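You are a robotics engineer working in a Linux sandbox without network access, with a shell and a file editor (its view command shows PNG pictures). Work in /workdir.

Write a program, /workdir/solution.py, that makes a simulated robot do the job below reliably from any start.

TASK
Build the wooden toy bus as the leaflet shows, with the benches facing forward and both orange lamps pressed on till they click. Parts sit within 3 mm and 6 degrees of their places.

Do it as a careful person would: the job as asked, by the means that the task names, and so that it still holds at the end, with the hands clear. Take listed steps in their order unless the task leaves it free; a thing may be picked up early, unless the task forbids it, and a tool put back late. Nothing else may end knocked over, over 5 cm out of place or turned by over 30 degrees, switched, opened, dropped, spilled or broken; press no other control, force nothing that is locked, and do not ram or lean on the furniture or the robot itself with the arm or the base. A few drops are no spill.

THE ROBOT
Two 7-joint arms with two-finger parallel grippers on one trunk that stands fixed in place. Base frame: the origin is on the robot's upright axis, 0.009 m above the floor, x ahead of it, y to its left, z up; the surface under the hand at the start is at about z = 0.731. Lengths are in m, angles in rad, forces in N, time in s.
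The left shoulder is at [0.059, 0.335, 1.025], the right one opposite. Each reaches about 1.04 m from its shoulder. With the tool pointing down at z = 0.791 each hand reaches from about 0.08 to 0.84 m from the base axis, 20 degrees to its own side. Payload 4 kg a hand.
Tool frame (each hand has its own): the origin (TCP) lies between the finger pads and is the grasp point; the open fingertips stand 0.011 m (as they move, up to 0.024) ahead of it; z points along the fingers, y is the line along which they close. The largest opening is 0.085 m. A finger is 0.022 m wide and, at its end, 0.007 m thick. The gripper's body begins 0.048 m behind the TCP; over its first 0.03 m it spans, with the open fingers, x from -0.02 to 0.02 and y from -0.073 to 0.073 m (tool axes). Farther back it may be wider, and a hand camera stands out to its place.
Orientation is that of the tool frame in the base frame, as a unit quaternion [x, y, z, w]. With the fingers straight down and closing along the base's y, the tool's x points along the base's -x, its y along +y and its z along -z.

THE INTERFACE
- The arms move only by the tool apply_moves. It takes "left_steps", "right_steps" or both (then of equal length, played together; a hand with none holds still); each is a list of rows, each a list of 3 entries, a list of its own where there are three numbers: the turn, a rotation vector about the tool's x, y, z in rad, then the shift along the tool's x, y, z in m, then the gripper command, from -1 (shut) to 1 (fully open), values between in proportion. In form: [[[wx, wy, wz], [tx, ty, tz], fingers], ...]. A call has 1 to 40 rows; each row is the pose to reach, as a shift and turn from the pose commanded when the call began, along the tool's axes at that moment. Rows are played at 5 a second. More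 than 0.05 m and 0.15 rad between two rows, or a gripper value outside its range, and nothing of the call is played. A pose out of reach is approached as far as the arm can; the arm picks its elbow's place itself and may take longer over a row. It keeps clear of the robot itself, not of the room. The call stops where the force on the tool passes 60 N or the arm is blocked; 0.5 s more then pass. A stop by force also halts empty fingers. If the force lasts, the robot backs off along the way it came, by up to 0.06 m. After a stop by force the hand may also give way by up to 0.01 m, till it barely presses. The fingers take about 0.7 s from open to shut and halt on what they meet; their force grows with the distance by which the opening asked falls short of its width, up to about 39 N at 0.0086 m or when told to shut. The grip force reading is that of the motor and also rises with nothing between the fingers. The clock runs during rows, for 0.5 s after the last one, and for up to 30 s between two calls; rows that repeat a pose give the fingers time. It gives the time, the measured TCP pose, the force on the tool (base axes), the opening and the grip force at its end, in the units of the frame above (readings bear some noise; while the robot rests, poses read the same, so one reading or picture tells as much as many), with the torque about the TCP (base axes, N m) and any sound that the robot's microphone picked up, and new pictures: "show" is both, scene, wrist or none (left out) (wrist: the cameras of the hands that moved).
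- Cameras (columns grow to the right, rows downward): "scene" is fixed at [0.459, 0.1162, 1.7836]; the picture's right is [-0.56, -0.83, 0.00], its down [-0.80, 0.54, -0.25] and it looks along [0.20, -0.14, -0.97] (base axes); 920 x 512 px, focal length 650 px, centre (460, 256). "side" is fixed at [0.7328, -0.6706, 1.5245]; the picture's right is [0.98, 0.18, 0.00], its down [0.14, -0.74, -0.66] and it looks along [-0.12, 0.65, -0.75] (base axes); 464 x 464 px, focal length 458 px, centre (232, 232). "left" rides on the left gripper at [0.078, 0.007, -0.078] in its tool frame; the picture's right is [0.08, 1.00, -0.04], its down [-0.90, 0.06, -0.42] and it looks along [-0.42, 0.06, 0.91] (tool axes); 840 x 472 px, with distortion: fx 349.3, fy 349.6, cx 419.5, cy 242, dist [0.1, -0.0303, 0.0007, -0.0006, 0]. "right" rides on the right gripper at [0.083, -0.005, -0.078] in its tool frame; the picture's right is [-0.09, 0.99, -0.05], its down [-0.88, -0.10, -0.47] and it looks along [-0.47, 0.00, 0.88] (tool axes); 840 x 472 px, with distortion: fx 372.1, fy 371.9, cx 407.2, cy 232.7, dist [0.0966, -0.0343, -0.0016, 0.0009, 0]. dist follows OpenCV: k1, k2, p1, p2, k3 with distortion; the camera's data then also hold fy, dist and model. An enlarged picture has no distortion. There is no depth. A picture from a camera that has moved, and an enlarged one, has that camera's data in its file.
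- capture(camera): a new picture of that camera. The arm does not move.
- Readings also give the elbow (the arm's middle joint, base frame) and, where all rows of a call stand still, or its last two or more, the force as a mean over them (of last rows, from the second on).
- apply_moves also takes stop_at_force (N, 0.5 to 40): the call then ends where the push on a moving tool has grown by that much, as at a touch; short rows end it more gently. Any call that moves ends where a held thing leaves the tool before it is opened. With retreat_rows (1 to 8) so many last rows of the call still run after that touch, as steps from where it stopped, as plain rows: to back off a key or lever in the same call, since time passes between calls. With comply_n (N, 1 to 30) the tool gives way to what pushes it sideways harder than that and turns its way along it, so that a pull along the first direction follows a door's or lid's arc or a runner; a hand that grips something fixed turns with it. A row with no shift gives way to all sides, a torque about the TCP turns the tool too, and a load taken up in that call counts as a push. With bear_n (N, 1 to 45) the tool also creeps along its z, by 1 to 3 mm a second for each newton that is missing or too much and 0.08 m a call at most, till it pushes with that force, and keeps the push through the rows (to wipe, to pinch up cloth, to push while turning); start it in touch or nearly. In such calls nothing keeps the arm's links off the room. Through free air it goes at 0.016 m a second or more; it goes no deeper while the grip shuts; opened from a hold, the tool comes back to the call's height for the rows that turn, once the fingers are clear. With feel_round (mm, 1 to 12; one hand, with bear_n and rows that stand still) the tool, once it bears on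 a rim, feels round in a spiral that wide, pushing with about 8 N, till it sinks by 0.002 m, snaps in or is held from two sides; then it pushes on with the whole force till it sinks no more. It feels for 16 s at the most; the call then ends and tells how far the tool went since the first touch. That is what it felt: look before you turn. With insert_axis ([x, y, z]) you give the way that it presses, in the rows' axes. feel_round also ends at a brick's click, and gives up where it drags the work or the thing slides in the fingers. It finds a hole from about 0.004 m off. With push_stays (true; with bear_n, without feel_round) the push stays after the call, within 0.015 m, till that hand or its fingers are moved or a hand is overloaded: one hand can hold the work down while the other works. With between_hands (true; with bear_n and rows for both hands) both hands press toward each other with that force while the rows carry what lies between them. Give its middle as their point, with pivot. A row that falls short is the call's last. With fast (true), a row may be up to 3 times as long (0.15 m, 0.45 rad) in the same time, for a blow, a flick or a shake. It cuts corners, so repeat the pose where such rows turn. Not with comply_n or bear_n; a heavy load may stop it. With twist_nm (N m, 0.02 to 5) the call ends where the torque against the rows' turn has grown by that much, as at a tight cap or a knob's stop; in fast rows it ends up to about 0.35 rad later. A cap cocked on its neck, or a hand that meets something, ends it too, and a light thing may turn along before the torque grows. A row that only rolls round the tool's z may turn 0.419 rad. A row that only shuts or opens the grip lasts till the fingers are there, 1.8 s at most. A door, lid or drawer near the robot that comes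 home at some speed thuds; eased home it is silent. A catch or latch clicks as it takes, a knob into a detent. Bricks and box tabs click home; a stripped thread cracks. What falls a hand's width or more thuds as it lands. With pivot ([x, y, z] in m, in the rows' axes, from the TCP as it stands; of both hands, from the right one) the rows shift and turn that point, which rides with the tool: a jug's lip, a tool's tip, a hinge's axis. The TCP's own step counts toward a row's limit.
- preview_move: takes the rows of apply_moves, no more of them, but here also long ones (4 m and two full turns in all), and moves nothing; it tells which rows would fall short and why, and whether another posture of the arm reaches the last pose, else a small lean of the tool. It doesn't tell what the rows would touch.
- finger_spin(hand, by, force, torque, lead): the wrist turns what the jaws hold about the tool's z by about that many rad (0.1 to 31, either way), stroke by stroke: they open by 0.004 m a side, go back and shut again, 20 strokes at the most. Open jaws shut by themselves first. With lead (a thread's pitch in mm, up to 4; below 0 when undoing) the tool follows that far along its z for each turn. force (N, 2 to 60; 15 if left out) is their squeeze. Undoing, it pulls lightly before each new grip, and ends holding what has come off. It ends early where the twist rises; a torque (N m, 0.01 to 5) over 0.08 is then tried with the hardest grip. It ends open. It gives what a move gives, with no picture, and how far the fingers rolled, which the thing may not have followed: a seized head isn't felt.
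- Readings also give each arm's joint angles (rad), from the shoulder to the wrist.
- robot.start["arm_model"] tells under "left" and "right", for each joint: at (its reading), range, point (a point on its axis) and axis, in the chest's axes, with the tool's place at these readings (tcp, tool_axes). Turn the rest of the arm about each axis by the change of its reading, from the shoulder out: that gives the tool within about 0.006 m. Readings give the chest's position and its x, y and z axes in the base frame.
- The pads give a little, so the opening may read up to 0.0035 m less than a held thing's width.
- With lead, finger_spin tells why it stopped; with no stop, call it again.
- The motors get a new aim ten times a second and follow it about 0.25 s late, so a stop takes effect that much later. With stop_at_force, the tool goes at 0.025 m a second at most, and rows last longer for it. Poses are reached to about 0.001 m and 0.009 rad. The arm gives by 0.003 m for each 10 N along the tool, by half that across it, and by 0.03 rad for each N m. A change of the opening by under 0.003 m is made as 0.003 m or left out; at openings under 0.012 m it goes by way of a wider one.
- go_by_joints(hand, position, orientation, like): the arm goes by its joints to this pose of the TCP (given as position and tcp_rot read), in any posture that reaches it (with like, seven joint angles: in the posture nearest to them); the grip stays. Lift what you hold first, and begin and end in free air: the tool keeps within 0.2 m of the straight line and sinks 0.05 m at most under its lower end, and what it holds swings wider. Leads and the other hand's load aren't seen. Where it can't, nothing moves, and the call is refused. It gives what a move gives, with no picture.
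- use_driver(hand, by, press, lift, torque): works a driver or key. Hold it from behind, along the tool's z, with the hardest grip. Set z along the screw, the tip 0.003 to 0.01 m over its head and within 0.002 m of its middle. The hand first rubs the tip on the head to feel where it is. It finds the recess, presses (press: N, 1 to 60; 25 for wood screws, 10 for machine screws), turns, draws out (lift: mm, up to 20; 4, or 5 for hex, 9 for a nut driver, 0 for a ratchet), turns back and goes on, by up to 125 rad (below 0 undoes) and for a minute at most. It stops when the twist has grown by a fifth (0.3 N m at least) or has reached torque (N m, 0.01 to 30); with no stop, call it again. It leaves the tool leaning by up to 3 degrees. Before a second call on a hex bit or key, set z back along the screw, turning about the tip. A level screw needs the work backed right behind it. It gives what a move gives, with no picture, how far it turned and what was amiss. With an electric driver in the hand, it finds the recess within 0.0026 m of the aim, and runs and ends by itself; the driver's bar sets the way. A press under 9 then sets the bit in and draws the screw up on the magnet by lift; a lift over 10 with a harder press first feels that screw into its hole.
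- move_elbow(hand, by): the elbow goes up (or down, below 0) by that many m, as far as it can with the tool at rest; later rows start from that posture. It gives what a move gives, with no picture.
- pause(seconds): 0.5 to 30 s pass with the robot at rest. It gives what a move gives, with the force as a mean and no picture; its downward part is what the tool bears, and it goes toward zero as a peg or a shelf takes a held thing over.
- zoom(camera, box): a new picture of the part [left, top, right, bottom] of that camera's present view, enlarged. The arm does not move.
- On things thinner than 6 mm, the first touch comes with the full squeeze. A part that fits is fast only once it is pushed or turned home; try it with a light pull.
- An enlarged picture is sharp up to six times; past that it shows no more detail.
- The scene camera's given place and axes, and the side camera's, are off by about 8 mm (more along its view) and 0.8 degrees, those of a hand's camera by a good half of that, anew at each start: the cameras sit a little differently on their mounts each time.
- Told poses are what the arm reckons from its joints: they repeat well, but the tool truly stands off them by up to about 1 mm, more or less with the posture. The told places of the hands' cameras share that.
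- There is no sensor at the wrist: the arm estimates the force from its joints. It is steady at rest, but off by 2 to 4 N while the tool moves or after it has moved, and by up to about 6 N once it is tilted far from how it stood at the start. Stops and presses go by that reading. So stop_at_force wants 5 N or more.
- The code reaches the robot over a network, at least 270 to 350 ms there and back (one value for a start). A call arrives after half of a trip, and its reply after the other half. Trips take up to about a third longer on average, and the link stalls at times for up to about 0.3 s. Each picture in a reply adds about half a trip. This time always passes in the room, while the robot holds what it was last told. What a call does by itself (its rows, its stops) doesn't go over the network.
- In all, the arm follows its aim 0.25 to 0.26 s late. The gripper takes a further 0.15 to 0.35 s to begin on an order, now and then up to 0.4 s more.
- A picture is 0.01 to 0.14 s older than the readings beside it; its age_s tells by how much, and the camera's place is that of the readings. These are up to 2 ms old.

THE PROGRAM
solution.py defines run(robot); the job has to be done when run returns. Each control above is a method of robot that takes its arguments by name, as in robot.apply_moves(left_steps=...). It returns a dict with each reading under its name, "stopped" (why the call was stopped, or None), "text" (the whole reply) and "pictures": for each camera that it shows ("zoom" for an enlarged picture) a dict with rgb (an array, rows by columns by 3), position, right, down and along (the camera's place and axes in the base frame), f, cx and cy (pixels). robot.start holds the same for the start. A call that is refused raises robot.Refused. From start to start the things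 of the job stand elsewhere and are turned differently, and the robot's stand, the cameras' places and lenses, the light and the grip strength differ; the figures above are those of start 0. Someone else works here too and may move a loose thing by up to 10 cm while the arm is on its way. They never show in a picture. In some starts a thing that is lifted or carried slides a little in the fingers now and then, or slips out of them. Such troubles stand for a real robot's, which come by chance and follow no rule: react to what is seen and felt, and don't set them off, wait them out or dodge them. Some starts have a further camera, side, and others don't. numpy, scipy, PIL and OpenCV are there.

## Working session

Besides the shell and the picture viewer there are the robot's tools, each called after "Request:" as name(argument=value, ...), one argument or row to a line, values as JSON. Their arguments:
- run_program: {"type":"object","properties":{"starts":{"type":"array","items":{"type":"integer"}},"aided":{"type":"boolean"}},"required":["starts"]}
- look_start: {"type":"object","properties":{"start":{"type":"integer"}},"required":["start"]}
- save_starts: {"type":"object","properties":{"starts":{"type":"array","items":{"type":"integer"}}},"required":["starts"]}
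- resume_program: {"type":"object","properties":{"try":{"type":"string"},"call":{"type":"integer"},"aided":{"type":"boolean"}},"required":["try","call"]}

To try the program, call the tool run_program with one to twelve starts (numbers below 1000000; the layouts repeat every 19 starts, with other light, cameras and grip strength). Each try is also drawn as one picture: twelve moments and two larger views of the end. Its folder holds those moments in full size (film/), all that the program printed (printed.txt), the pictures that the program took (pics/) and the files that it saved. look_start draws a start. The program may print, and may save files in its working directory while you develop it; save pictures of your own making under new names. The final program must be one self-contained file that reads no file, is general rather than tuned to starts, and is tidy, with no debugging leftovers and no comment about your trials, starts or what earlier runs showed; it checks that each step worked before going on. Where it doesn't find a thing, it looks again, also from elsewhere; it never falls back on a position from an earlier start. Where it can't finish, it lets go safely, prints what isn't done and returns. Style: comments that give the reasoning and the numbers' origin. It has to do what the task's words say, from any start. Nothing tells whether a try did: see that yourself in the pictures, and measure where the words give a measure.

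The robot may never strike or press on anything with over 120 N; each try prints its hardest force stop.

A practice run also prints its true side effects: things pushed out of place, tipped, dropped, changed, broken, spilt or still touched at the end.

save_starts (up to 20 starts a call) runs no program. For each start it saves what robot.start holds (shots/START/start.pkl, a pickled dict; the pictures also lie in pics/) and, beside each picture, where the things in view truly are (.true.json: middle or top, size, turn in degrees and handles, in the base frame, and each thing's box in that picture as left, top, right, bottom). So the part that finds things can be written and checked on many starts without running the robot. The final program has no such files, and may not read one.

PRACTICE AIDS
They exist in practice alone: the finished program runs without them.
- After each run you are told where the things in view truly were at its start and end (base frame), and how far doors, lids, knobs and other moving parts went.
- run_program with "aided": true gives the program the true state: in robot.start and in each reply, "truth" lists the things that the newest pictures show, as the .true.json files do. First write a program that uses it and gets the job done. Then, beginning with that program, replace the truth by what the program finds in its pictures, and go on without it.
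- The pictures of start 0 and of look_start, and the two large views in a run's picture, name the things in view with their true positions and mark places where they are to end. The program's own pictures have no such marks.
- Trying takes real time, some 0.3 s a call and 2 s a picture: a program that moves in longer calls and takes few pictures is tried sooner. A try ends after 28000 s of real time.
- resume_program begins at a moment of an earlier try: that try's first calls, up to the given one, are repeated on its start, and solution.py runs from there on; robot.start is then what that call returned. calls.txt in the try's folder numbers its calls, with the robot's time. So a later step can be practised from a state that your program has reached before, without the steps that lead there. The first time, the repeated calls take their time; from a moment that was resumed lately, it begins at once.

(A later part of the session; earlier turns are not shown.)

Request:
run_program(
  starts=[95,96,97,98,99,100,101,102,103,104],
  aided=true,
)

```text
start 95: the program ran to its end; ended at 79 s after 22 calls; force stops 0; side effects: none; picture: runs/006_start95/film.png
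truly, at the start (base frame, m): toy bus chassis middle [0.621, 0.018, 0.767], turned -103.0 degrees; green toy bench middle [0.499, 0.016, 0.753], turned -17.0 degrees; red toy bench middle [0.641, 0.339, 0.753], turned -149.0 degrees; blue toy bench middle [0.557, 0.248, 0.753], turned -33.0 degrees; yellow toy bench middle [0.632, 0.266, 0.753], turned -155.0 degrees; blue toy bonnet middle [0.929, 0.211, 0.748], turned 135.0 degrees; green back panel middle [0.769, 0.332, 0.787], turned 174.0 degrees; white windscreen frame middle [0.765, 0.292, 0.787], turned 174.0 degrees; orange toy ladder middle [0.76, 0.253, 0.79], turned 174.0 degrees; silver toy grille middle [0.756, 0.213, 0.763], turned 174.0 degrees; red roof sign middle [0.752, 0.173, 0.758], turned 174.0 degrees; yellow toy roof middle [0.784, -0.012, 0.742], turned 59.0 degrees; red toy drum middle [0.592, -0.22, 0.747], turned -81.0 degrees; brown toy trunk middle [0.497, -0.15, 0.747], turned -171.0 degrees; toy coffee bale middle [0.527, -0.408, 0.749], turned 21.0 degrees; silver toy churn middle [0.432, -0.233, 0.752], turned -2.0 degrees
truly, at the end (base frame, m): toy bus chassis middle [0.621, 0.018, 0.767], turned -103.0 degrees; green toy bench middle [0.499, 0.016, 0.753], turned -17.0 degrees; red toy bench middle [0.641, 0.339, 0.753], turned -149.0 degrees; blue toy bench middle [0.557, 0.248, 0.753], turned -33.0 degrees; yellow toy bench middle [0.632, 0.266, 0.753], turned -155.0 degrees; blue toy bonnet middle [0.929, 0.211, 0.748], turned 135.0 degrees; green back panel middle [0.769, 0.332, 0.787], turned 174.0 degrees; white windscreen frame middle [0.765, 0.292, 0.787], turned 174.0 degrees; orange toy ladder middle [0.76, 0.253, 0.79], turned 174.0 degrees; silver toy grille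 middle [0.756, 0.213, 0.763], turned 174.0 degrees; red roof sign middle [0.752, 0.173, 0.758], turned 174.0 degrees; yellow toy roof middle [0.784, -0.012, 0.742], turned 59.0 degrees; red toy drum middle [0.592, -0.22, 0.747], turned -81.0 degrees; brown toy trunk middle [0.497, -0.15, 0.747], turned -171.0 degrees; toy coffee bale middle [0.527, -0.408, 0.749], turned 21.0 degrees; silver toy churn middle [0.432, -0.233, 0.752], turned -2.0 degrees

start 96: the program ran to its end; ended at 69 s after 22 calls; force stops 0; side effects: none; picture: runs/006_start96/film.png
truly, at the start (base frame, m): toy bus chassis middle [0.633, -0.116, 0.781], turned -98.0 degrees; green toy bench middle [0.568, 0.255, 0.767], turned -114.0 degrees; red toy bench middle [0.496, -0.193, 0.767], turned 179.0 degrees; blue toy bench middle [0.883, 0.259, 0.767], turned 136.0 degrees; yellow toy bench middle [0.743, -0.357, 0.767], turned 94.0 degrees; blue toy bonnet middle [0.483, -0.364, 0.762], turned -60.0 degrees; green back panel middle [0.672, 0.244, 0.801], turned -178.0 degrees; white windscreen frame middle [0.674, 0.204, 0.801], turned -178.0 degrees; orange toy ladder middle [0.675, 0.164, 0.804], turned -178.0 degrees; silver toy grille middle [0.676, 0.124, 0.776], turned -178.0 degrees; red roof sign middle [0.678, 0.084, 0.772], turned 2.0 degrees; yellow toy roof middle [0.789, -0.123, 0.756], turned -80.0 degrees; red toy drum middle [0.648, -0.441, 0.761], turned -11.0 degrees; brown toy trunk middle [0.776, 0.041, 0.761], turned -123.0 degrees; toy coffee bale middle [0.587, -0.302, 0.763], turned -128.0 degrees; silver toy churn middle [0.551, -0.559, 0.766], turned 116.0 degrees
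truly, at the end (base frame, m): toy bus chassis middle [0.633, -0.116, 0.781], turned -98.0 degrees; green toy bench middle [0.568, 0.255, 0.767], turned -114.0 degrees; red toy bench middle [0.496, -0.193, 0.767], turned 179.0 degrees; blue toy bench middle [0.883, 0.259, 0.767], turned 136.0 degrees; yellow toy bench middle [0.743, -0.357, 0.767], turned 94.0 degrees; blue toy bonnet middle [0.483, -0.364, 0.762], turned -60.0 degrees; green back panel middle [0.672, 0.244, 0.801], turned -178.0 degrees; white windscreen frame middle [0.674, 0.204, 0.801], turned -178.0 degrees; orange toy ladder middle [0.675, 0.164, 0.804], turned -178.0 degrees; silver toy grille middle [0.676, 0.124, 0.776], turned -178.0 degrees; red roof sign middle [0.678, 0.084, 0.772], turned 2.0 degrees; yellow toy roof middle [0.789, -0.123, 0.756], turned -80.0 degrees; red toy drum middle [0.648, -0.441, 0.761], turned -11.0 degrees; brown toy trunk middle [0.776, 0.041, 0.761], turned -123.0 degrees; toy coffee bale middle [0.587, -0.302, 0.763], turned -128.0 degrees; silver toy churn middle [0.551, -0.559, 0.766], turned 116.0 degrees

start 97: the program ran to its end; ended at 83 s after 22 calls; force stops 0; side effects: none; picture: runs/006_start97/film.png
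truly, at the start (base frame, m): toy bus chassis middle [0.619, -0.008, 0.771], turned -97.0 degrees; green toy bench middle [0.551, 0.29, 0.756], turned -75.0 degrees; red toy bench middle [0.714, 0.022, 0.756], turned 156.0 degrees; blue toy bench middle [0.774, 0.262, 0.756], turned -172.0 degrees; yellow toy bench middle [0.789, 0.379, 0.756], turned -2.0 degrees; blue toy bonnet middle [0.72, 0.456, 0.751], turned 161.0 degrees; green back panel middle [0.661, 0.392, 0.792], turned -179.0 degrees; white windscreen frame middle [0.662, 0.351, 0.792], turned -179.0 degrees; orange toy ladder middle [0.663, 0.31, 0.795], turned -179.0 degrees; silver toy grille middle [0.664, 0.268, 0.767], turned -179.0 degrees; red roof sign middle [0.665, 0.227, 0.762], turned -179.0 degrees; yellow toy roof middle [0.749, -0.203, 0.745], turned 101.0 degrees; red toy drum middle [0.701, -0.435, 0.75], turned -149.0 degrees; brown toy trunk middle [0.475, -0.181, 0.75], turned 22.0 degrees; toy coffee bale middle [0.459, -0.362, 0.753], turned -91.0 degrees; silver toy churn middle [0.556, -0.329, 0.756], turned 88.0 degrees
truly, at the end (base frame, m): toy bus chassis middle [0.619, -0.008, 0.771], turned -97.0 degrees; green toy bench middle [0.551, 0.29, 0.756], turned -75.0 degrees; red toy bench middle [0.714, 0.022, 0.756], turned 156.0 degrees; blue toy bench middle [0.774, 0.262, 0.756], turned -172.0 degrees; yellow toy bench middle [0.789, 0.379, 0.756], turned -2.0 degrees; blue toy bonnet middle [0.72, 0.456, 0.751], turned 161.0 degrees; green back panel middle [0.661, 0.392, 0.792], turned -179.0 degrees; white windscreen frame middle [0.662, 0.351, 0.792], turned -179.0 degrees; orange toy ladder middle [0.663, 0.31, 0.795], turned -179.0 degrees; silver toy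 grille middle [0.664, 0.268, 0.767], turned -179.0 degrees; red roof sign middle [0.665, 0.227, 0.762], turned -179.0 degrees; yellow toy roof middle [0.749, -0.203, 0.745], turned 101.0 degrees; red toy drum middle [0.701, -0.435, 0.75], turned -149.0 degrees; brown toy trunk middle [0.475, -0.181, 0.75], turned 22.0 degrees; toy coffee bale middle [0.459, -0.362, 0.753], turned -91.0 degrees; silver toy churn middle [0.556, -0.329, 0.756], turned 88.0 degrees

start 98: the program ran to its end; ended at 61 s after 20 calls; force stops 0; side effects: none; picture: runs/006_start98/film.png
truly, at the start (base frame, m): toy bus chassis middle [0.549, -0.153, 0.77], turned -97.0 degrees; green toy bench middle [0.496, 0.146, 0.756], turned -35.0 degrees; red toy bench middle [0.491, 0.245, 0.756], turned -121.0 degrees; blue toy bench middle [0.448, -0.04, 0.756], turned 132.0 degrees; yellow toy bench middle [0.656, 0.289, 0.756], turned 148.0 degrees; blue toy bonnet middle [0.782, -0.389, 0.751], turned -44.0 degrees; green back panel middle [0.656, 0.184, 0.79], turned 147.0 degrees; white windscreen frame middle [0.635, 0.151, 0.79], turned 147.0 degrees; orange toy ladder middle [0.613, 0.119, 0.792], turned 147.0 degrees; silver toy grille middle [0.592, 0.087, 0.766], turned 147.0 degrees; red roof sign middle [0.571, 0.054, 0.761], turned 147.0 degrees; yellow toy roof middle [0.713, -0.153, 0.746], turned -82.0 degrees; red toy drum middle [0.421, -0.194, 0.75], turned -143.0 degrees; brown toy trunk middle [0.44, -0.373, 0.75], turned 60.0 degrees; toy coffee bale middle [0.428, -0.118, 0.753], turned -19.0 degrees; silver toy churn middle [0.626, -0.582, 0.755], turned 29.0 degrees
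truly, at the end (base frame, m): toy bus chassis middle [0.549, -0.153, 0.77], turned -97.0 degrees; green toy bench middle [0.496, 0.146, 0.756], turned -35.0 degrees; red toy bench middle [0.491, 0.245, 0.756], turned -121.0 degrees; blue toy bench middle [0.448, -0.04, 0.756], turned 132.0 degrees; yellow toy bench middle [0.656, 0.289, 0.756], turned 148.0 degrees; blue toy bonnet middle [0.782, -0.389, 0.751], turned -44.0 degrees; green back panel middle [0.656, 0.184, 0.79], turned 147.0 degrees; white windscreen frame middle [0.635, 0.151, 0.79], turned 147.0 degrees; orange toy ladder middle [0.613, 0.119, 0.792], turned 147.0 degrees; silver toy grille middle [0.592, 0.087, 0.766], turned 147.0 degrees; red roof sign middle [0.571, 0.054, 0.761], turned 147.0 degrees; yellow toy roof middle [0.713, -0.153, 0.746], turned -82.0 degrees; red toy drum middle [0.421, -0.194, 0.75], turned -143.0 degrees; brown toy trunk middle [0.44, -0.373, 0.75], turned 60.0 degrees; toy coffee bale middle [0.428, -0.118, 0.753], turned -19.0 degrees; silver toy churn middle [0.626, -0.582, 0.755], turned 29.0 degrees
no right 4.6

start 99: the program ran to its end; ended at 75 s after 22 calls; force stops 0; side effects: none; picture: runs/006_start99/film.png
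truly, at the start (base frame, m): toy bus chassis middle [0.618, -0.077, 0.783], turned -84.0 degrees; green toy bench middle [0.516, 0.186, 0.768], turned -150.0 degrees; red toy bench middle [0.727, 0.403, 0.768], turned -173.0 degrees; blue toy bench middle [0.575, -0.387, 0.768], turned 60.0 degrees; yellow toy bench middle [0.493, 0.315, 0.768], turned -44.0 degrees; blue toy bonnet middle [0.775, 0.102, 0.763], turned -172.0 degrees; green back panel middle [0.665, 0.285, 0.805], turned 171.0 degrees; white windscreen frame middle [0.658, 0.244, 0.805], turned 171.0 degrees; orange toy ladder middle [0.651, 0.203, 0.808], turned 171.0 degrees; silver toy grille middle [0.645, 0.161, 0.779], turned 171.0 degrees; red roof sign middle [0.638, 0.12, 0.774], turned 171.0 degrees; yellow toy roof middle [0.81, -0.127, 0.757], turned -88.0 degrees; red toy drum middle [0.71, -0.244, 0.762], turned 151.0 degrees; brown toy trunk middle [0.514, -0.075, 0.762], turned 92.0 degrees; toy coffee bale middle [0.542, -0.282, 0.765], turned 63.0 degrees; silver toy churn middle [0.8, -0.345, 0.768], turned -14.0 degrees
truly, at the end (base frame, m): toy bus chassis middle [0.618, -0.077, 0.783], turned -84.0 degrees; green toy bench middle [0.516, 0.186, 0.768], turned -150.0 degrees; red toy bench middle [0.727, 0.403, 0.768], turned -173.0 degrees; blue toy bench middle [0.575, -0.387, 0.768], turned 60.0 degrees; yellow toy bench middle [0.493, 0.315, 0.768], turned -44.0 degrees; blue toy bonnet middle [0.775, 0.102, 0.763], turned -172.0 degrees; green back panel middle [0.665, 0.285, 0.805], turned 171.0 degrees; white windscreen frame middle [0.658, 0.244, 0.805], turned 171.0 degrees; orange toy ladder middle [0.651, 0.203, 0.808], turned 171.0 degrees; silver toy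 grille middle [0.645, 0.161, 0.779], turned 171.0 degrees; red roof sign middle [0.638, 0.12, 0.774], turned 171.0 degrees; yellow toy roof middle [0.81, -0.127, 0.757], turned -88.0 degrees; red toy drum middle [0.71, -0.244, 0.762], turned 151.0 degrees; brown toy trunk middle [0.514, -0.075, 0.762], turned 92.0 degrees; toy coffee bale middle [0.542, -0.282, 0.765], turned 63.0 degrees; silver toy churn middle [0.8, -0.345, 0.768], turned -14.0 degrees

start 100: the program ran to its end; ended at 69 s after 20 calls; force stops 0; side effects: none; picture: runs/006_start100/film.png
truly, at the start (base frame, m): toy bus chassis middle [0.551, -0.078, 0.776], turned -103.0 degrees; green toy bench middle [0.531, 0.167, 0.762], turned -75.0 degrees; red toy bench middle [0.478, 0.07, 0.762], turned -36.0 degrees; blue toy bench middle [0.646, -0.364, 0.762], turned 93.0 degrees; yellow toy bench middle [0.782, 0.118, 0.762], turned -136.0 degrees; blue toy bonnet middle [0.608, 0.332, 0.757], turned -85.0 degrees; green back panel middle [0.668, 0.255, 0.796], turned 173.0 degrees; white windscreen frame middle [0.664, 0.216, 0.796], turned 173.0 degrees; orange toy ladder middle [0.659, 0.176, 0.799], turned 173.0 degrees; silver toy grille middle [0.654, 0.137, 0.772], turned 173.0 degrees; red roof sign middle [0.65, 0.097, 0.767], turned 173.0 degrees; yellow toy roof middle [0.7, -0.134, 0.751], turned 89.0 degrees; red toy drum middle [0.523, -0.373, 0.756], turned 176.0 degrees; brown toy trunk middle [0.439, -0.035, 0.756], turned 62.0 degrees; toy coffee bale middle [0.423, -0.166, 0.758], turned 28.0 degrees; silver toy churn middle [0.412, -0.262, 0.761], turned -33.0 degrees
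truly, at the end (base frame, m): toy bus chassis middle [0.551, -0.078, 0.776], turned -103.0 degrees; green toy bench middle [0.531, 0.167, 0.762], turned -75.0 degrees; red toy bench middle [0.478, 0.07, 0.762], turned -36.0 degrees; blue toy bench middle [0.646, -0.364, 0.762], turned 93.0 degrees; yellow toy bench middle [0.782, 0.118, 0.762], turned -136.0 degrees; blue toy bonnet middle [0.608, 0.332, 0.757], turned -85.0 degrees; green back panel middle [0.668, 0.255, 0.796], turned 173.0 degrees; white windscreen frame middle [0.664, 0.216, 0.796], turned 173.0 degrees; orange toy ladder middle [0.659, 0.176, 0.799], turned 173.0 degrees; silver toy grille middle [0.654, 0.137, 0.772], turned 173.0 degrees; red roof sign middle [0.65, 0.097, 0.767], turned 173.0 degrees; yellow toy roof middle [0.7, -0.134, 0.751], turned 89.0 degrees; red toy drum middle [0.523, -0.373, 0.756], turned 176.0 degrees; brown toy trunk middle [0.439, -0.035, 0.756], turned 62.0 degrees; toy coffee bale middle [0.423, -0.166, 0.758], turned 28.0 degrees; silver toy churn middle [0.412, -0.262, 0.761], turned -33.0 degrees
no right 4.6

start 101: the program ran to its end; ended at 59 s after 20 calls; force stops 0; side effects: none; picture: runs/006_start101/film.png
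truly, at the start (base frame, m): toy bus chassis middle [0.562, -0.171, 0.777], turned -105.0 degrees; green toy bench middle [0.883, 0.038, 0.763], turned -68.0 degrees; red toy bench middle [0.569, 0.313, 0.763], turned -20.0 degrees; blue toy bench middle [0.522, 0.114, 0.763], turned -40.0 degrees; yellow toy bench middle [0.522, 0.014, 0.763], turned 170.0 degrees; blue toy bonnet middle [0.561, -0.392, 0.758], turned 156.0 degrees; green back panel middle [0.694, 0.205, 0.797], turned 173.0 degrees; white windscreen frame middle [0.69, 0.166, 0.797], turned 173.0 degrees; orange toy ladder middle [0.685, 0.128, 0.8], turned 173.0 degrees; silver toy grille middle [0.68, 0.089, 0.773], turned 173.0 degrees; red roof sign middle [0.676, 0.05, 0.769], turned 173.0 degrees; yellow toy roof middle [0.703, -0.275, 0.753], turned -127.0 degrees; red toy drum middle [0.47, -0.175, 0.758], turned -6.0 degrees; brown toy trunk middle [0.374, -0.393, 0.758], turned -2.0 degrees; toy coffee bale middle [0.416, -0.289, 0.76], turned -118.0 degrees; silver toy churn middle [0.462, -0.378, 0.763], turned -40.0 degrees
truly, at the end (base frame, m): toy bus chassis middle [0.562, -0.171, 0.777], turned -105.0 degrees; green toy bench middle [0.883, 0.038, 0.763], turned -68.0 degrees; red toy bench middle [0.569, 0.313, 0.763], turned -20.0 degrees; blue toy bench middle [0.522, 0.114, 0.763], turned -40.0 degrees; yellow toy bench middle [0.522, 0.014, 0.763], turned 170.0 degrees; blue toy bonnet middle [0.561, -0.392, 0.758], turned 156.0 degrees; green back panel middle [0.694, 0.205, 0.797], turned 173.0 degrees; white windscreen frame middle [0.69, 0.166, 0.797], turned 173.0 degrees; orange toy ladder middle [0.685, 0.128, 0.8], turned 173.0 degrees; silver toy grille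 middle [0.68, 0.089, 0.773], turned 173.0 degrees; red roof sign middle [0.676, 0.05, 0.769], turned 173.0 degrees; yellow toy roof middle [0.703, -0.275, 0.753], turned -127.0 degrees; red toy drum middle [0.47, -0.175, 0.758], turned -6.0 degrees; brown toy trunk middle [0.374, -0.393, 0.758], turned -2.0 degrees; toy coffee bale middle [0.416, -0.289, 0.76], turned -118.0 degrees; silver toy churn middle [0.462, -0.378, 0.763], turned -40.0 degrees
no right 4.6

start 102: the program ran to its end; ended at 75 s after 22 calls; force stops 0; side effects: none; picture: runs/006_start102/film.png
truly, at the start (base frame, m): toy bus chassis middle [0.596, -0.074, 0.787], turned -87.0 degrees; green toy bench middle [0.537, 0.148, 0.772], turned -33.0 degrees; red toy bench middle [0.473, 0.28, 0.772], turned -4.0 degrees; blue toy bench middle [0.523, -0.273, 0.772], turned 99.0 degrees; yellow toy bench middle [0.778, 0.184, 0.772], turned 96.0 degrees; blue toy bonnet middle [0.595, 0.381, 0.767], turned 40.0 degrees; green back panel middle [0.668, 0.312, 0.809], turned 170.0 degrees; white windscreen frame middle [0.66, 0.271, 0.809], turned 170.0 degrees; orange toy ladder middle [0.653, 0.23, 0.812], turned 170.0 degrees; silver toy grille middle [0.645, 0.188, 0.783], turned 170.0 degrees; red roof sign middle [0.638, 0.147, 0.778], turned 170.0 degrees; yellow toy roof middle [0.759, -0.166, 0.761], turned -90.0 degrees; red toy drum middle [0.655, -0.252, 0.766], turned 114.0 degrees; brown toy trunk middle [0.669, -0.425, 0.766], turned 23.0 degrees; toy coffee bale middle [0.676, -0.524, 0.769], turned 146.0 degrees; silver toy churn middle [0.516, -0.082, 0.772], turned 33.0 degrees
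truly, at the end (base frame, m): toy bus chassis middle [0.596, -0.074, 0.787], turned -87.0 degrees; green toy bench middle [0.537, 0.148, 0.772], turned -33.0 degrees; red toy bench middle [0.473, 0.28, 0.772], turned -4.0 degrees; blue toy bench middle [0.523, -0.273, 0.772], turned 99.0 degrees; yellow toy bench middle [0.778, 0.184, 0.772], turned 96.0 degrees; blue toy bonnet middle [0.595, 0.381, 0.767], turned 40.0 degrees; green back panel middle [0.668, 0.312, 0.809], turned 170.0 degrees; white windscreen frame middle [0.66, 0.271, 0.809], turned 170.0 degrees; orange toy ladder middle [0.653, 0.23, 0.812], turned 170.0 degrees; silver toy grille middle [0.645, 0.188, 0.783], turned 170.0 degrees; red roof sign middle [0.638, 0.147, 0.778], turned 170.0 degrees; yellow toy roof middle [0.759, -0.166, 0.761], turned -90.0 degrees; red toy drum middle [0.655, -0.252, 0.766], turned 114.0 degrees; brown toy trunk middle [0.669, -0.425, 0.766], turned 23.0 degrees; toy coffee bale middle [0.676, -0.524, 0.769], turned 146.0 degrees; silver toy churn middle [0.516, -0.082, 0.772], turned 33.0 degrees

start 103: the program ran to its end; ended at 77 s after 22 calls; force stops 0; side effects: none; picture: runs/006_start103/film.png
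truly, at the start (base frame, m): toy bus chassis middle [0.569, 0.003, 0.772], turned -90.0 degrees; green toy bench middle [0.792, 0.292, 0.757], turned 83.0 degrees; red toy bench middle [0.486, -0.332, 0.757], turned -119.0 degrees; blue toy bench middle [0.463, 0.265, 0.757], turned -75.0 degrees; yellow toy bench middle [0.482, -0.047, 0.757], turned -10.0 degrees; blue toy bonnet middle [0.479, 0.131, 0.752], turned -87.0 degrees; green back panel middle [0.646, 0.427, 0.793], turned 171.0 degrees; white windscreen frame middle [0.639, 0.386, 0.793], turned 171.0 degrees; orange toy ladder middle [0.632, 0.345, 0.796], turned 171.0 degrees; silver toy grille middle [0.625, 0.304, 0.767], turned 171.0 degrees; red roof sign middle [0.619, 0.263, 0.763], turned 171.0 degrees; yellow toy roof middle [0.709, -0.023, 0.746], turned -84.0 degrees; red toy drum middle [0.61, -0.368, 0.751], turned 26.0 degrees; brown toy trunk middle [0.505, -0.25, 0.751], turned -84.0 degrees; toy coffee bale middle [0.592, -0.209, 0.754], turned -173.0 degrees; silver toy churn middle [0.782, -0.286, 0.757], turned -62.0 degrees
truly, at the end (base frame, m): toy bus chassis middle [0.569, 0.003, 0.772], turned -90.0 degrees; green toy bench middle [0.792, 0.292, 0.757], turned 83.0 degrees; red toy bench middle [0.486, -0.332, 0.757], turned -119.0 degrees; blue toy bench middle [0.463, 0.265, 0.757], turned -75.0 degrees; yellow toy bench middle [0.482, -0.047, 0.757], turned -10.0 degrees; blue toy bonnet middle [0.479, 0.131, 0.752], turned -87.0 degrees; green back panel middle [0.646, 0.427, 0.793], turned 171.0 degrees; white windscreen frame middle [0.639, 0.386, 0.793], turned 171.0 degrees; orange toy ladder middle [0.632, 0.345, 0.796], turned 171.0 degrees; silver toy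 grille middle [0.625, 0.304, 0.767], turned 171.0 degrees; red roof sign middle [0.619, 0.263, 0.763], turned 171.0 degrees; yellow toy roof middle [0.709, -0.023, 0.746], turned -84.0 degrees; red toy drum middle [0.61, -0.368, 0.751], turned 26.0 degrees; brown toy trunk middle [0.505, -0.25, 0.751], turned -84.0 degrees; toy coffee bale middle [0.592, -0.209, 0.754], turned -173.0 degrees; silver toy churn middle [0.782, -0.286, 0.757], turned -62.0 degrees

start 104: the program ran to its end; ended at 66 s after 20 calls; force stops 0; side effects: none; picture: runs/006_start104/film.png
truly, at the start (base frame, m): toy bus chassis middle [0.521, 0.214, 0.783], turned -78.0 degrees; green toy bench middle [0.347, 0.548, 0.768], turned -141.0 degrees; red toy bench middle [0.644, 0.477, 0.768], turned 59.0 degrees; blue toy bench middle [0.382, 0.343, 0.768], turned -166.0 degrees; yellow toy bench middle [0.393, 0.447, 0.768], turned -85.0 degrees; blue toy bonnet middle [0.581, 0.024, 0.764], turned 154.0 degrees; green back panel middle [0.482, 0.641, 0.803], turned -164.0 degrees; white windscreen frame middle [0.493, 0.602, 0.803], turned -164.0 degrees; orange toy ladder middle [0.504, 0.564, 0.806], turned -164.0 degrees; silver toy grille middle [0.514, 0.526, 0.778], turned -164.0 degrees; red roof sign middle [0.525, 0.488, 0.774], turned -164.0 degrees; yellow toy roof middle [0.683, 0.263, 0.758], turned -69.0 degrees; red toy drum middle [0.419, 0.137, 0.763], turned -178.0 degrees; brown toy trunk middle [0.689, -0.029, 0.763], turned 163.0 degrees; toy coffee bale middle [0.573, -0.148, 0.765], turned 81.0 degrees; silver toy churn middle [0.522, -0.026, 0.768], turned -145.0 degrees
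truly, at the end (base frame, m): toy bus chassis middle [0.521, 0.214, 0.783], turned -78.0 degrees; green toy bench middle [0.347, 0.548, 0.768], turned -141.0 degrees; red toy bench middle [0.644, 0.477, 0.768], turned 59.0 degrees; blue toy bench middle [0.382, 0.343, 0.768], turned -166.0 degrees; yellow toy bench middle [0.393, 0.447, 0.768], turned -85.0 degrees; blue toy bonnet middle [0.581, 0.024, 0.764], turned 154.0 degrees; green back panel middle [0.482, 0.641, 0.803], turned -164.0 degrees; white windscreen frame middle [0.493, 0.602, 0.803], turned -164.0 degrees; orange toy ladder middle [0.504, 0.564, 0.806], turned -164.0 degrees; silver toy grille middle [0.514, 0.526, 0.778], turned -164.0 degrees; red roof sign middle [0.525, 0.488, 0.774], turned -164.0 degrees; yellow toy roof middle [0.683, 0.263, 0.758], turned -69.0 degrees; red toy drum middle [0.419, 0.137, 0.763], turned -178.0 degrees; brown toy trunk middle [0.689, -0.029, 0.763], turned 163.0 degrees; toy coffee bale middle [0.573, -0.148, 0.765], turned 81.0 degrees; silver toy churn middle [0.522, -0.026, 0.768], turned -145.0 degrees
no left 4.6
```

```bash
cd /workdir && ls . src dev runs && cat src/10_geometry.py src/20_shapes.py
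```

```text
.:
dev
mont.py
pics
runs
shots
solution.py
src
start0
tr.py

dev:
base0.py
cal9.pkl
kin.py
lib.py
meas.py
p1.py
p2.py
p3.py
p4.py
t1.py
t2.py
t3.py
t4.py
t5.py
t6.py

runs:
002_start2
003_start2
004_start9
005_start9
006_start100
006_start101
006_start102
006_start103
006_start104
006_start95
006_start96
006_start97
006_start98
006_start99

src:
10_geometry.py
20_shapes.py
25_models.py
30_vision.py
40_arm.py
import functools
import itertools

import cv2
import numpy as np
from scipy import ndimage
from scipy.optimize import linear_sum_assignment
from scipy.spatial import ConvexHull, cKDTree
from scipy.spatial.transform import Rotation

MM = 0.001
X, Y, Z = np.eye(3)


# ---------------------------------------------------------------------------
# Poses: 4 x 4 matrices that take a thing's own coordinates to its parent's.
# ---------------------------------------------------------------------------

def rotation(vector):
    return cv2.Rodrigues(np.asarray(vector, float))[0]


def rotation_vector(matrix):
    skew = np.array([matrix[2, 1] - matrix[1, 2], matrix[0, 2] - matrix[2, 0],
                     matrix[1, 0] - matrix[0, 1]]) / 2
    cosine = (matrix[0, 0] + matrix[1, 1] + matrix[2, 2] - 1) / 2
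    if cosine < -0.9:  # Near a half turn the quick formula loses the axis.
        return Rotation.from_matrix(matrix[:3, :3]).as_rotvec()
    sine = np.sqrt(skew @ skew) + 1e-12
    return skew * np.arctan2(sine, cosine) / sine


def frame(axes=None, origin=(0, 0, 0)):
    pose = np.eye(4)
    if axes is not None:
        pose[:3, :3] = axes
    pose[:3, 3] = origin
    return pose


def turn(vector, origin=(0, 0, 0)):
    return frame(rotation(vector), origin)


def inverse(pose):
    return frame(pose[:3, :3].T, -pose[:3, :3].T @ pose[:3, 3])


def apply(pose, points):
    return points @ pose[:3, :3].T + pose[:3, 3]


def shifted(pose, by):
    return frame(pose[:3, :3], pose[:3, 3] + by)


def nudged(pose, twist):
    """The pose shifted by twist[:3] and turned about its origin by twist[3:]."""
    return frame(rotation(twist[3:]) @ pose[:3, :3], pose[:3, 3] + twist[:3])


def twist_between(start, end):
    return np.concatenate([end[:3, 3] - start[:3, 3],
                           rotation_vector(end[:3, :3] @ start[:3, :3].T)])


def length(vectors):
    return np.linalg.norm(vectors, axis=-1)


def unit(vectors):
    return vectors / (length(vectors)[..., None] + 1e-12)


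def heading(pose):
    return np.arctan2(pose[1, 0], pose[0, 0])


def straight(start, end, step=0.04, swing=0.13):
    """Poses from start (left out) to end, within a row's limits (0.05 m, 0.15 rad)."""
    twist = twist_between(start, end)
    count = int(max(length(twist[:3]) / step, length(twist[3:]) / swing)) + 1
    return [nudged(start, twist * i / count) for i in range(1, count + 1)]


def camera_pose(picture):
    axes = np.column_stack([picture["right"], picture["down"], picture["along"]])
    return frame(Rotation.from_matrix(axes).as_matrix(), picture["position"])


class Setback(Exception):
    """A step did not work out; the caller looks again and tries anew."""


# ---------------------------------------------------------------------------
# Shapes: every thing is a few convex blocks. The same blocks give the edges
# that the cameras look for, tell what hides what, and serve as obstacles.
# ---------------------------------------------------------------------------

class Block:
    """A convex solid through a stack of corner rings (mm), its edges rounded by bevel."""

    def __init__(self, colour, rings, bevel=0.0):
        rings = np.array(rings, float) * MM
        self.colour, self.bevel = colour, bevel * MM
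        self.corners = rings.reshape(-1, 3)
        self.middle = self.corners.mean(axis=0)
        self.radius = length(self.corners - self.middle).max()
        index = np.arange(len(self.corners)).reshape(rings.shape[:2])
        onward = np.roll(index, -1, axis=1)
        sides = np.stack([index[:-1], onward[:-1], onward[1:], index[1:]], axis=-1)
        self.faces = [index[0], index[-1], *sides.reshape(-1, 4)]
        normals, beside = [], {}
        for face in self.faces:
            a, b, c = self.corners[face[:3]]
            normal = np.cross(b - a, c - a) / MM ** 2
            normals.append(unit(normal * np.sign(normal @ (a - self.middle))))
            for pair in zip(face, np.roll(face, -1)):
                beside.setdefault(tuple(sorted(pair)), []).append(normals[-1])
        self.normals = np.array(normals)
        self.offsets = (self.corners @ self.normals.T).max(axis=0)
        self.edges = [(*self.corners[list(pair)], *both) for pair, both in beside.items()]

    def distance(self, points):
        """Negative inside; outside never more than the true distance."""
        return (points @ self.normals.T - self.offsets).max(axis=1)

    def hides(self, points, eye):
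        rays = eye - points
        near = length(np.cross(self.middle - points, unit(rays))) < self.radius
        room = self.offsets - points[near] @ self.normals.T
        rate = rays[near] @ self.normals.T + 1e-12
        enters = np.where(rate < 0, room / rate, 0).max(axis=1, initial=0)
        leaves = np.where(rate > 0, room / rate, 1).min(axis=1, initial=1)
        near[near] = enters < leaves
        return near

    def surface(self, spacing):
        """Rows of point and normal, on a grid over each face."""
        rows = []
        for face, normal in zip(self.faces, self.normals):
            corners = self.corners[face]
            along = unit(corners[1] - corners[0])
            axes = np.array([along, np.cross(normal, along)])
            flat = (corners - corners[0]) @ axes.T
            grid = itertools.product(*(low + (high - low) * midpoints((high - low) / spacing)
                                       for low, high in zip(flat.min(axis=0), flat.max(axis=0))))
            points = corners[0] + np.array(list(grid)) @ axes
            rows += [(point, normal) for point in points[self.distance(points) < 1e-6]]
        return rows


def midpoints(count):
    count = max(1, round(count))
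    return (np.arange(count) + 0.5) / count


def oblong(long, wide, z, x=0.0, y=0.0):
    return [(x + a * long / 2, y + b * wide / 2, z) for a, b in ((1, 1), (-1, 1), (-1, -1), (1, -1))]


def circle(diameter, z, x=0.0, y=0.0):
    angles = 2 * np.pi * midpoints(16 if diameter < 10 else 24)
    return [(x + diameter / 2 * np.cos(a), y + diameter / 2 * np.sin(a), z) for a in angles]


def box(colour, long, wide, low, high, x=0.0, y=0.0, bevel=0.0):
    return Block(colour, [oblong(long, wide, z, x, y) for z in (low, high)], bevel)


def turned(colour, profile, x=0.0, y=0.0):
    """A solid of revolution from (diameter, height) pairs."""
    return Block(colour, [circle(diameter, z, x, y) for diameter, z in profile])


def prism(colour, outline, axis, low, high, bevel=0.0):
    """An outline in the two other coordinates, drawn out along an axis."""
    return Block(colour, [np.insert(np.array(outline, float), axis, end, axis=1)
                          for end in (low, high)], bevel)


class Shape:
    """Blocks, and marks (slots, holes, print) as pairs of outline and face normal."""

    def __init__(self, blocks, marks=(), spacing=2 * MM):
        self.blocks = blocks
        self.corners = np.vstack([block.corners for block in blocks])
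        self.middle = (self.corners.min(axis=0) + self.corners.max(axis=0)) / 2
        self.radius = length(self.corners - self.middle).max()

        lines = [(edge, block.bevel, block.colour) for block in blocks for edge in block.edges]
        for outline, normal in marks:
            outline = np.array(outline) * MM
            lines += [((a, b, normal, normal), 0.0, "")
                      for a, b in zip(outline, np.roll(outline, 1, axis=0))]
        self.lines, bevels, colours = map(np.array, zip(*lines))
        shares = [midpoints(length(b - a) / spacing) for a, b, _, _ in self.lines]
        line = np.repeat(np.arange(len(lines)), [len(share) for share in shares])
        a, b, left, right = self.lines[line].transpose(1, 0, 2)
        points = a + np.concatenate(shares)[:, None] * (b - a)
        # Where two blocks join there is no edge to be seen.
        free = np.minimum(self.distance(points + MM * (0.5 * left - 0.1 * right)),
                          self.distance(points + MM * (0.5 * right - 0.1 * left))) > 0
        self.line = line[free]
        self.edges = np.stack([points, unit(b - a), left, right])[:, free]
        self.bevels, self.edge_colours = bevels[self.line], colours[self.line]

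        patches = [(row, block.colour) for block in blocks for row in block.surface(2 * spacing)]
        rows, colours = map(np.array, zip(*patches))
        free = self.distance(rows[:, 0] + 0.3 * MM * rows[:, 1]) > 0
        self.skin, self.skin_normals, self.skin_colours = rows[free, 0], rows[free, 1], colours[free]
        self.cloud = np.vstack([self.skin, self.edges[0, ::2], self.corners])

    def distance(self, points):
        return np.min([block.distance(points) for block in self.blocks], axis=0)


class Body:
    """A shape at a pose, in this start's size."""

    def __init__(self, shape, pose, scale=1.0):
        self.shape, self.pose, self.scale = shape, pose, scale
        self.middle = self.world(shape.middle)
        self.radius = scale * shape.radius

    def at(self, pose):
        return Body(self.shape, pose, self.scale)

    def world(self, points):
        return apply(self.pose, self.scale * points)

    def local(self, points):
        return apply(inverse(self.pose), points) / self.scale

    def corners(self):
        return self.world(self.shape.corners)

    def cloud(self):
        return self.world(self.shape.cloud)

    def clearance(self, points):
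        """How near the points come, up to 0.03 m."""
        points = self.local(points[length(points - self.middle) < self.radius + 0.03])
        return self.scale * min(
            block.distance(points[length(points - block.middle) < block.radius + 0.03])
            .min(initial=0.03) for block in self.shape.blocks)

    def hides(self, points, eye):
        hidden = np.zeros(len(points), bool)
        near = length(np.cross(self.middle - points, unit(eye - points))) < self.radius
        if near.any():
            points, eye = self.local(points[near]), self.local(eye)
            hidden[near] = np.any([block.hides(points, eye) for block in self.shape.blocks], axis=0)
        return hidden

    def in_sight(self, points, eye, others):
        return ~np.any([body.hides(points, eye) for body in (self, *others)], axis=0)

    def edges_from(self, eye, others=()):
        """The edge points to be seen from the eye.

        Gives their numbers, their places, the outward direction across each as the eye
        sees it, and which are bold (outlines and marks; a crease may not show at all).
        """
        shape = self.shape
        points, along, left, right = shape.edges
        sight = unit(self.local(eye) - points)
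        facing = np.array([(sight * side).sum(axis=1) for side in (left, right)])
        bend = (left * right).sum(axis=1)
        outline = facing[0] * facing[1] < 0
        mark = shape.edge_colours == ""
        inner = (facing.min(axis=0) > 0.15) & (mark | (bend < 0.9))
        index = np.flatnonzero(outline | inner)
        outward = unit(left + right)
        lifted = self.world(points[index] + 0.3 * MM * outward[index])
        index = index[self.in_sight(lifted, eye, others)]
        outward, bevel = outward[index], shape.bevels[index, None]
        across = unit(np.cross(along[index], sight[index]))
        across[(across * outward).sum(axis=1) < 0] *= -1
        core = points[index] - bevel * outward * np.sqrt(2 / (1 + bend[index, None]))
        places = core + bevel * np.where(outline[index, None], across, outward)
        return index, self.world(places), across @ self.pose[:3, :3].T, (outline | mark)[index]
```

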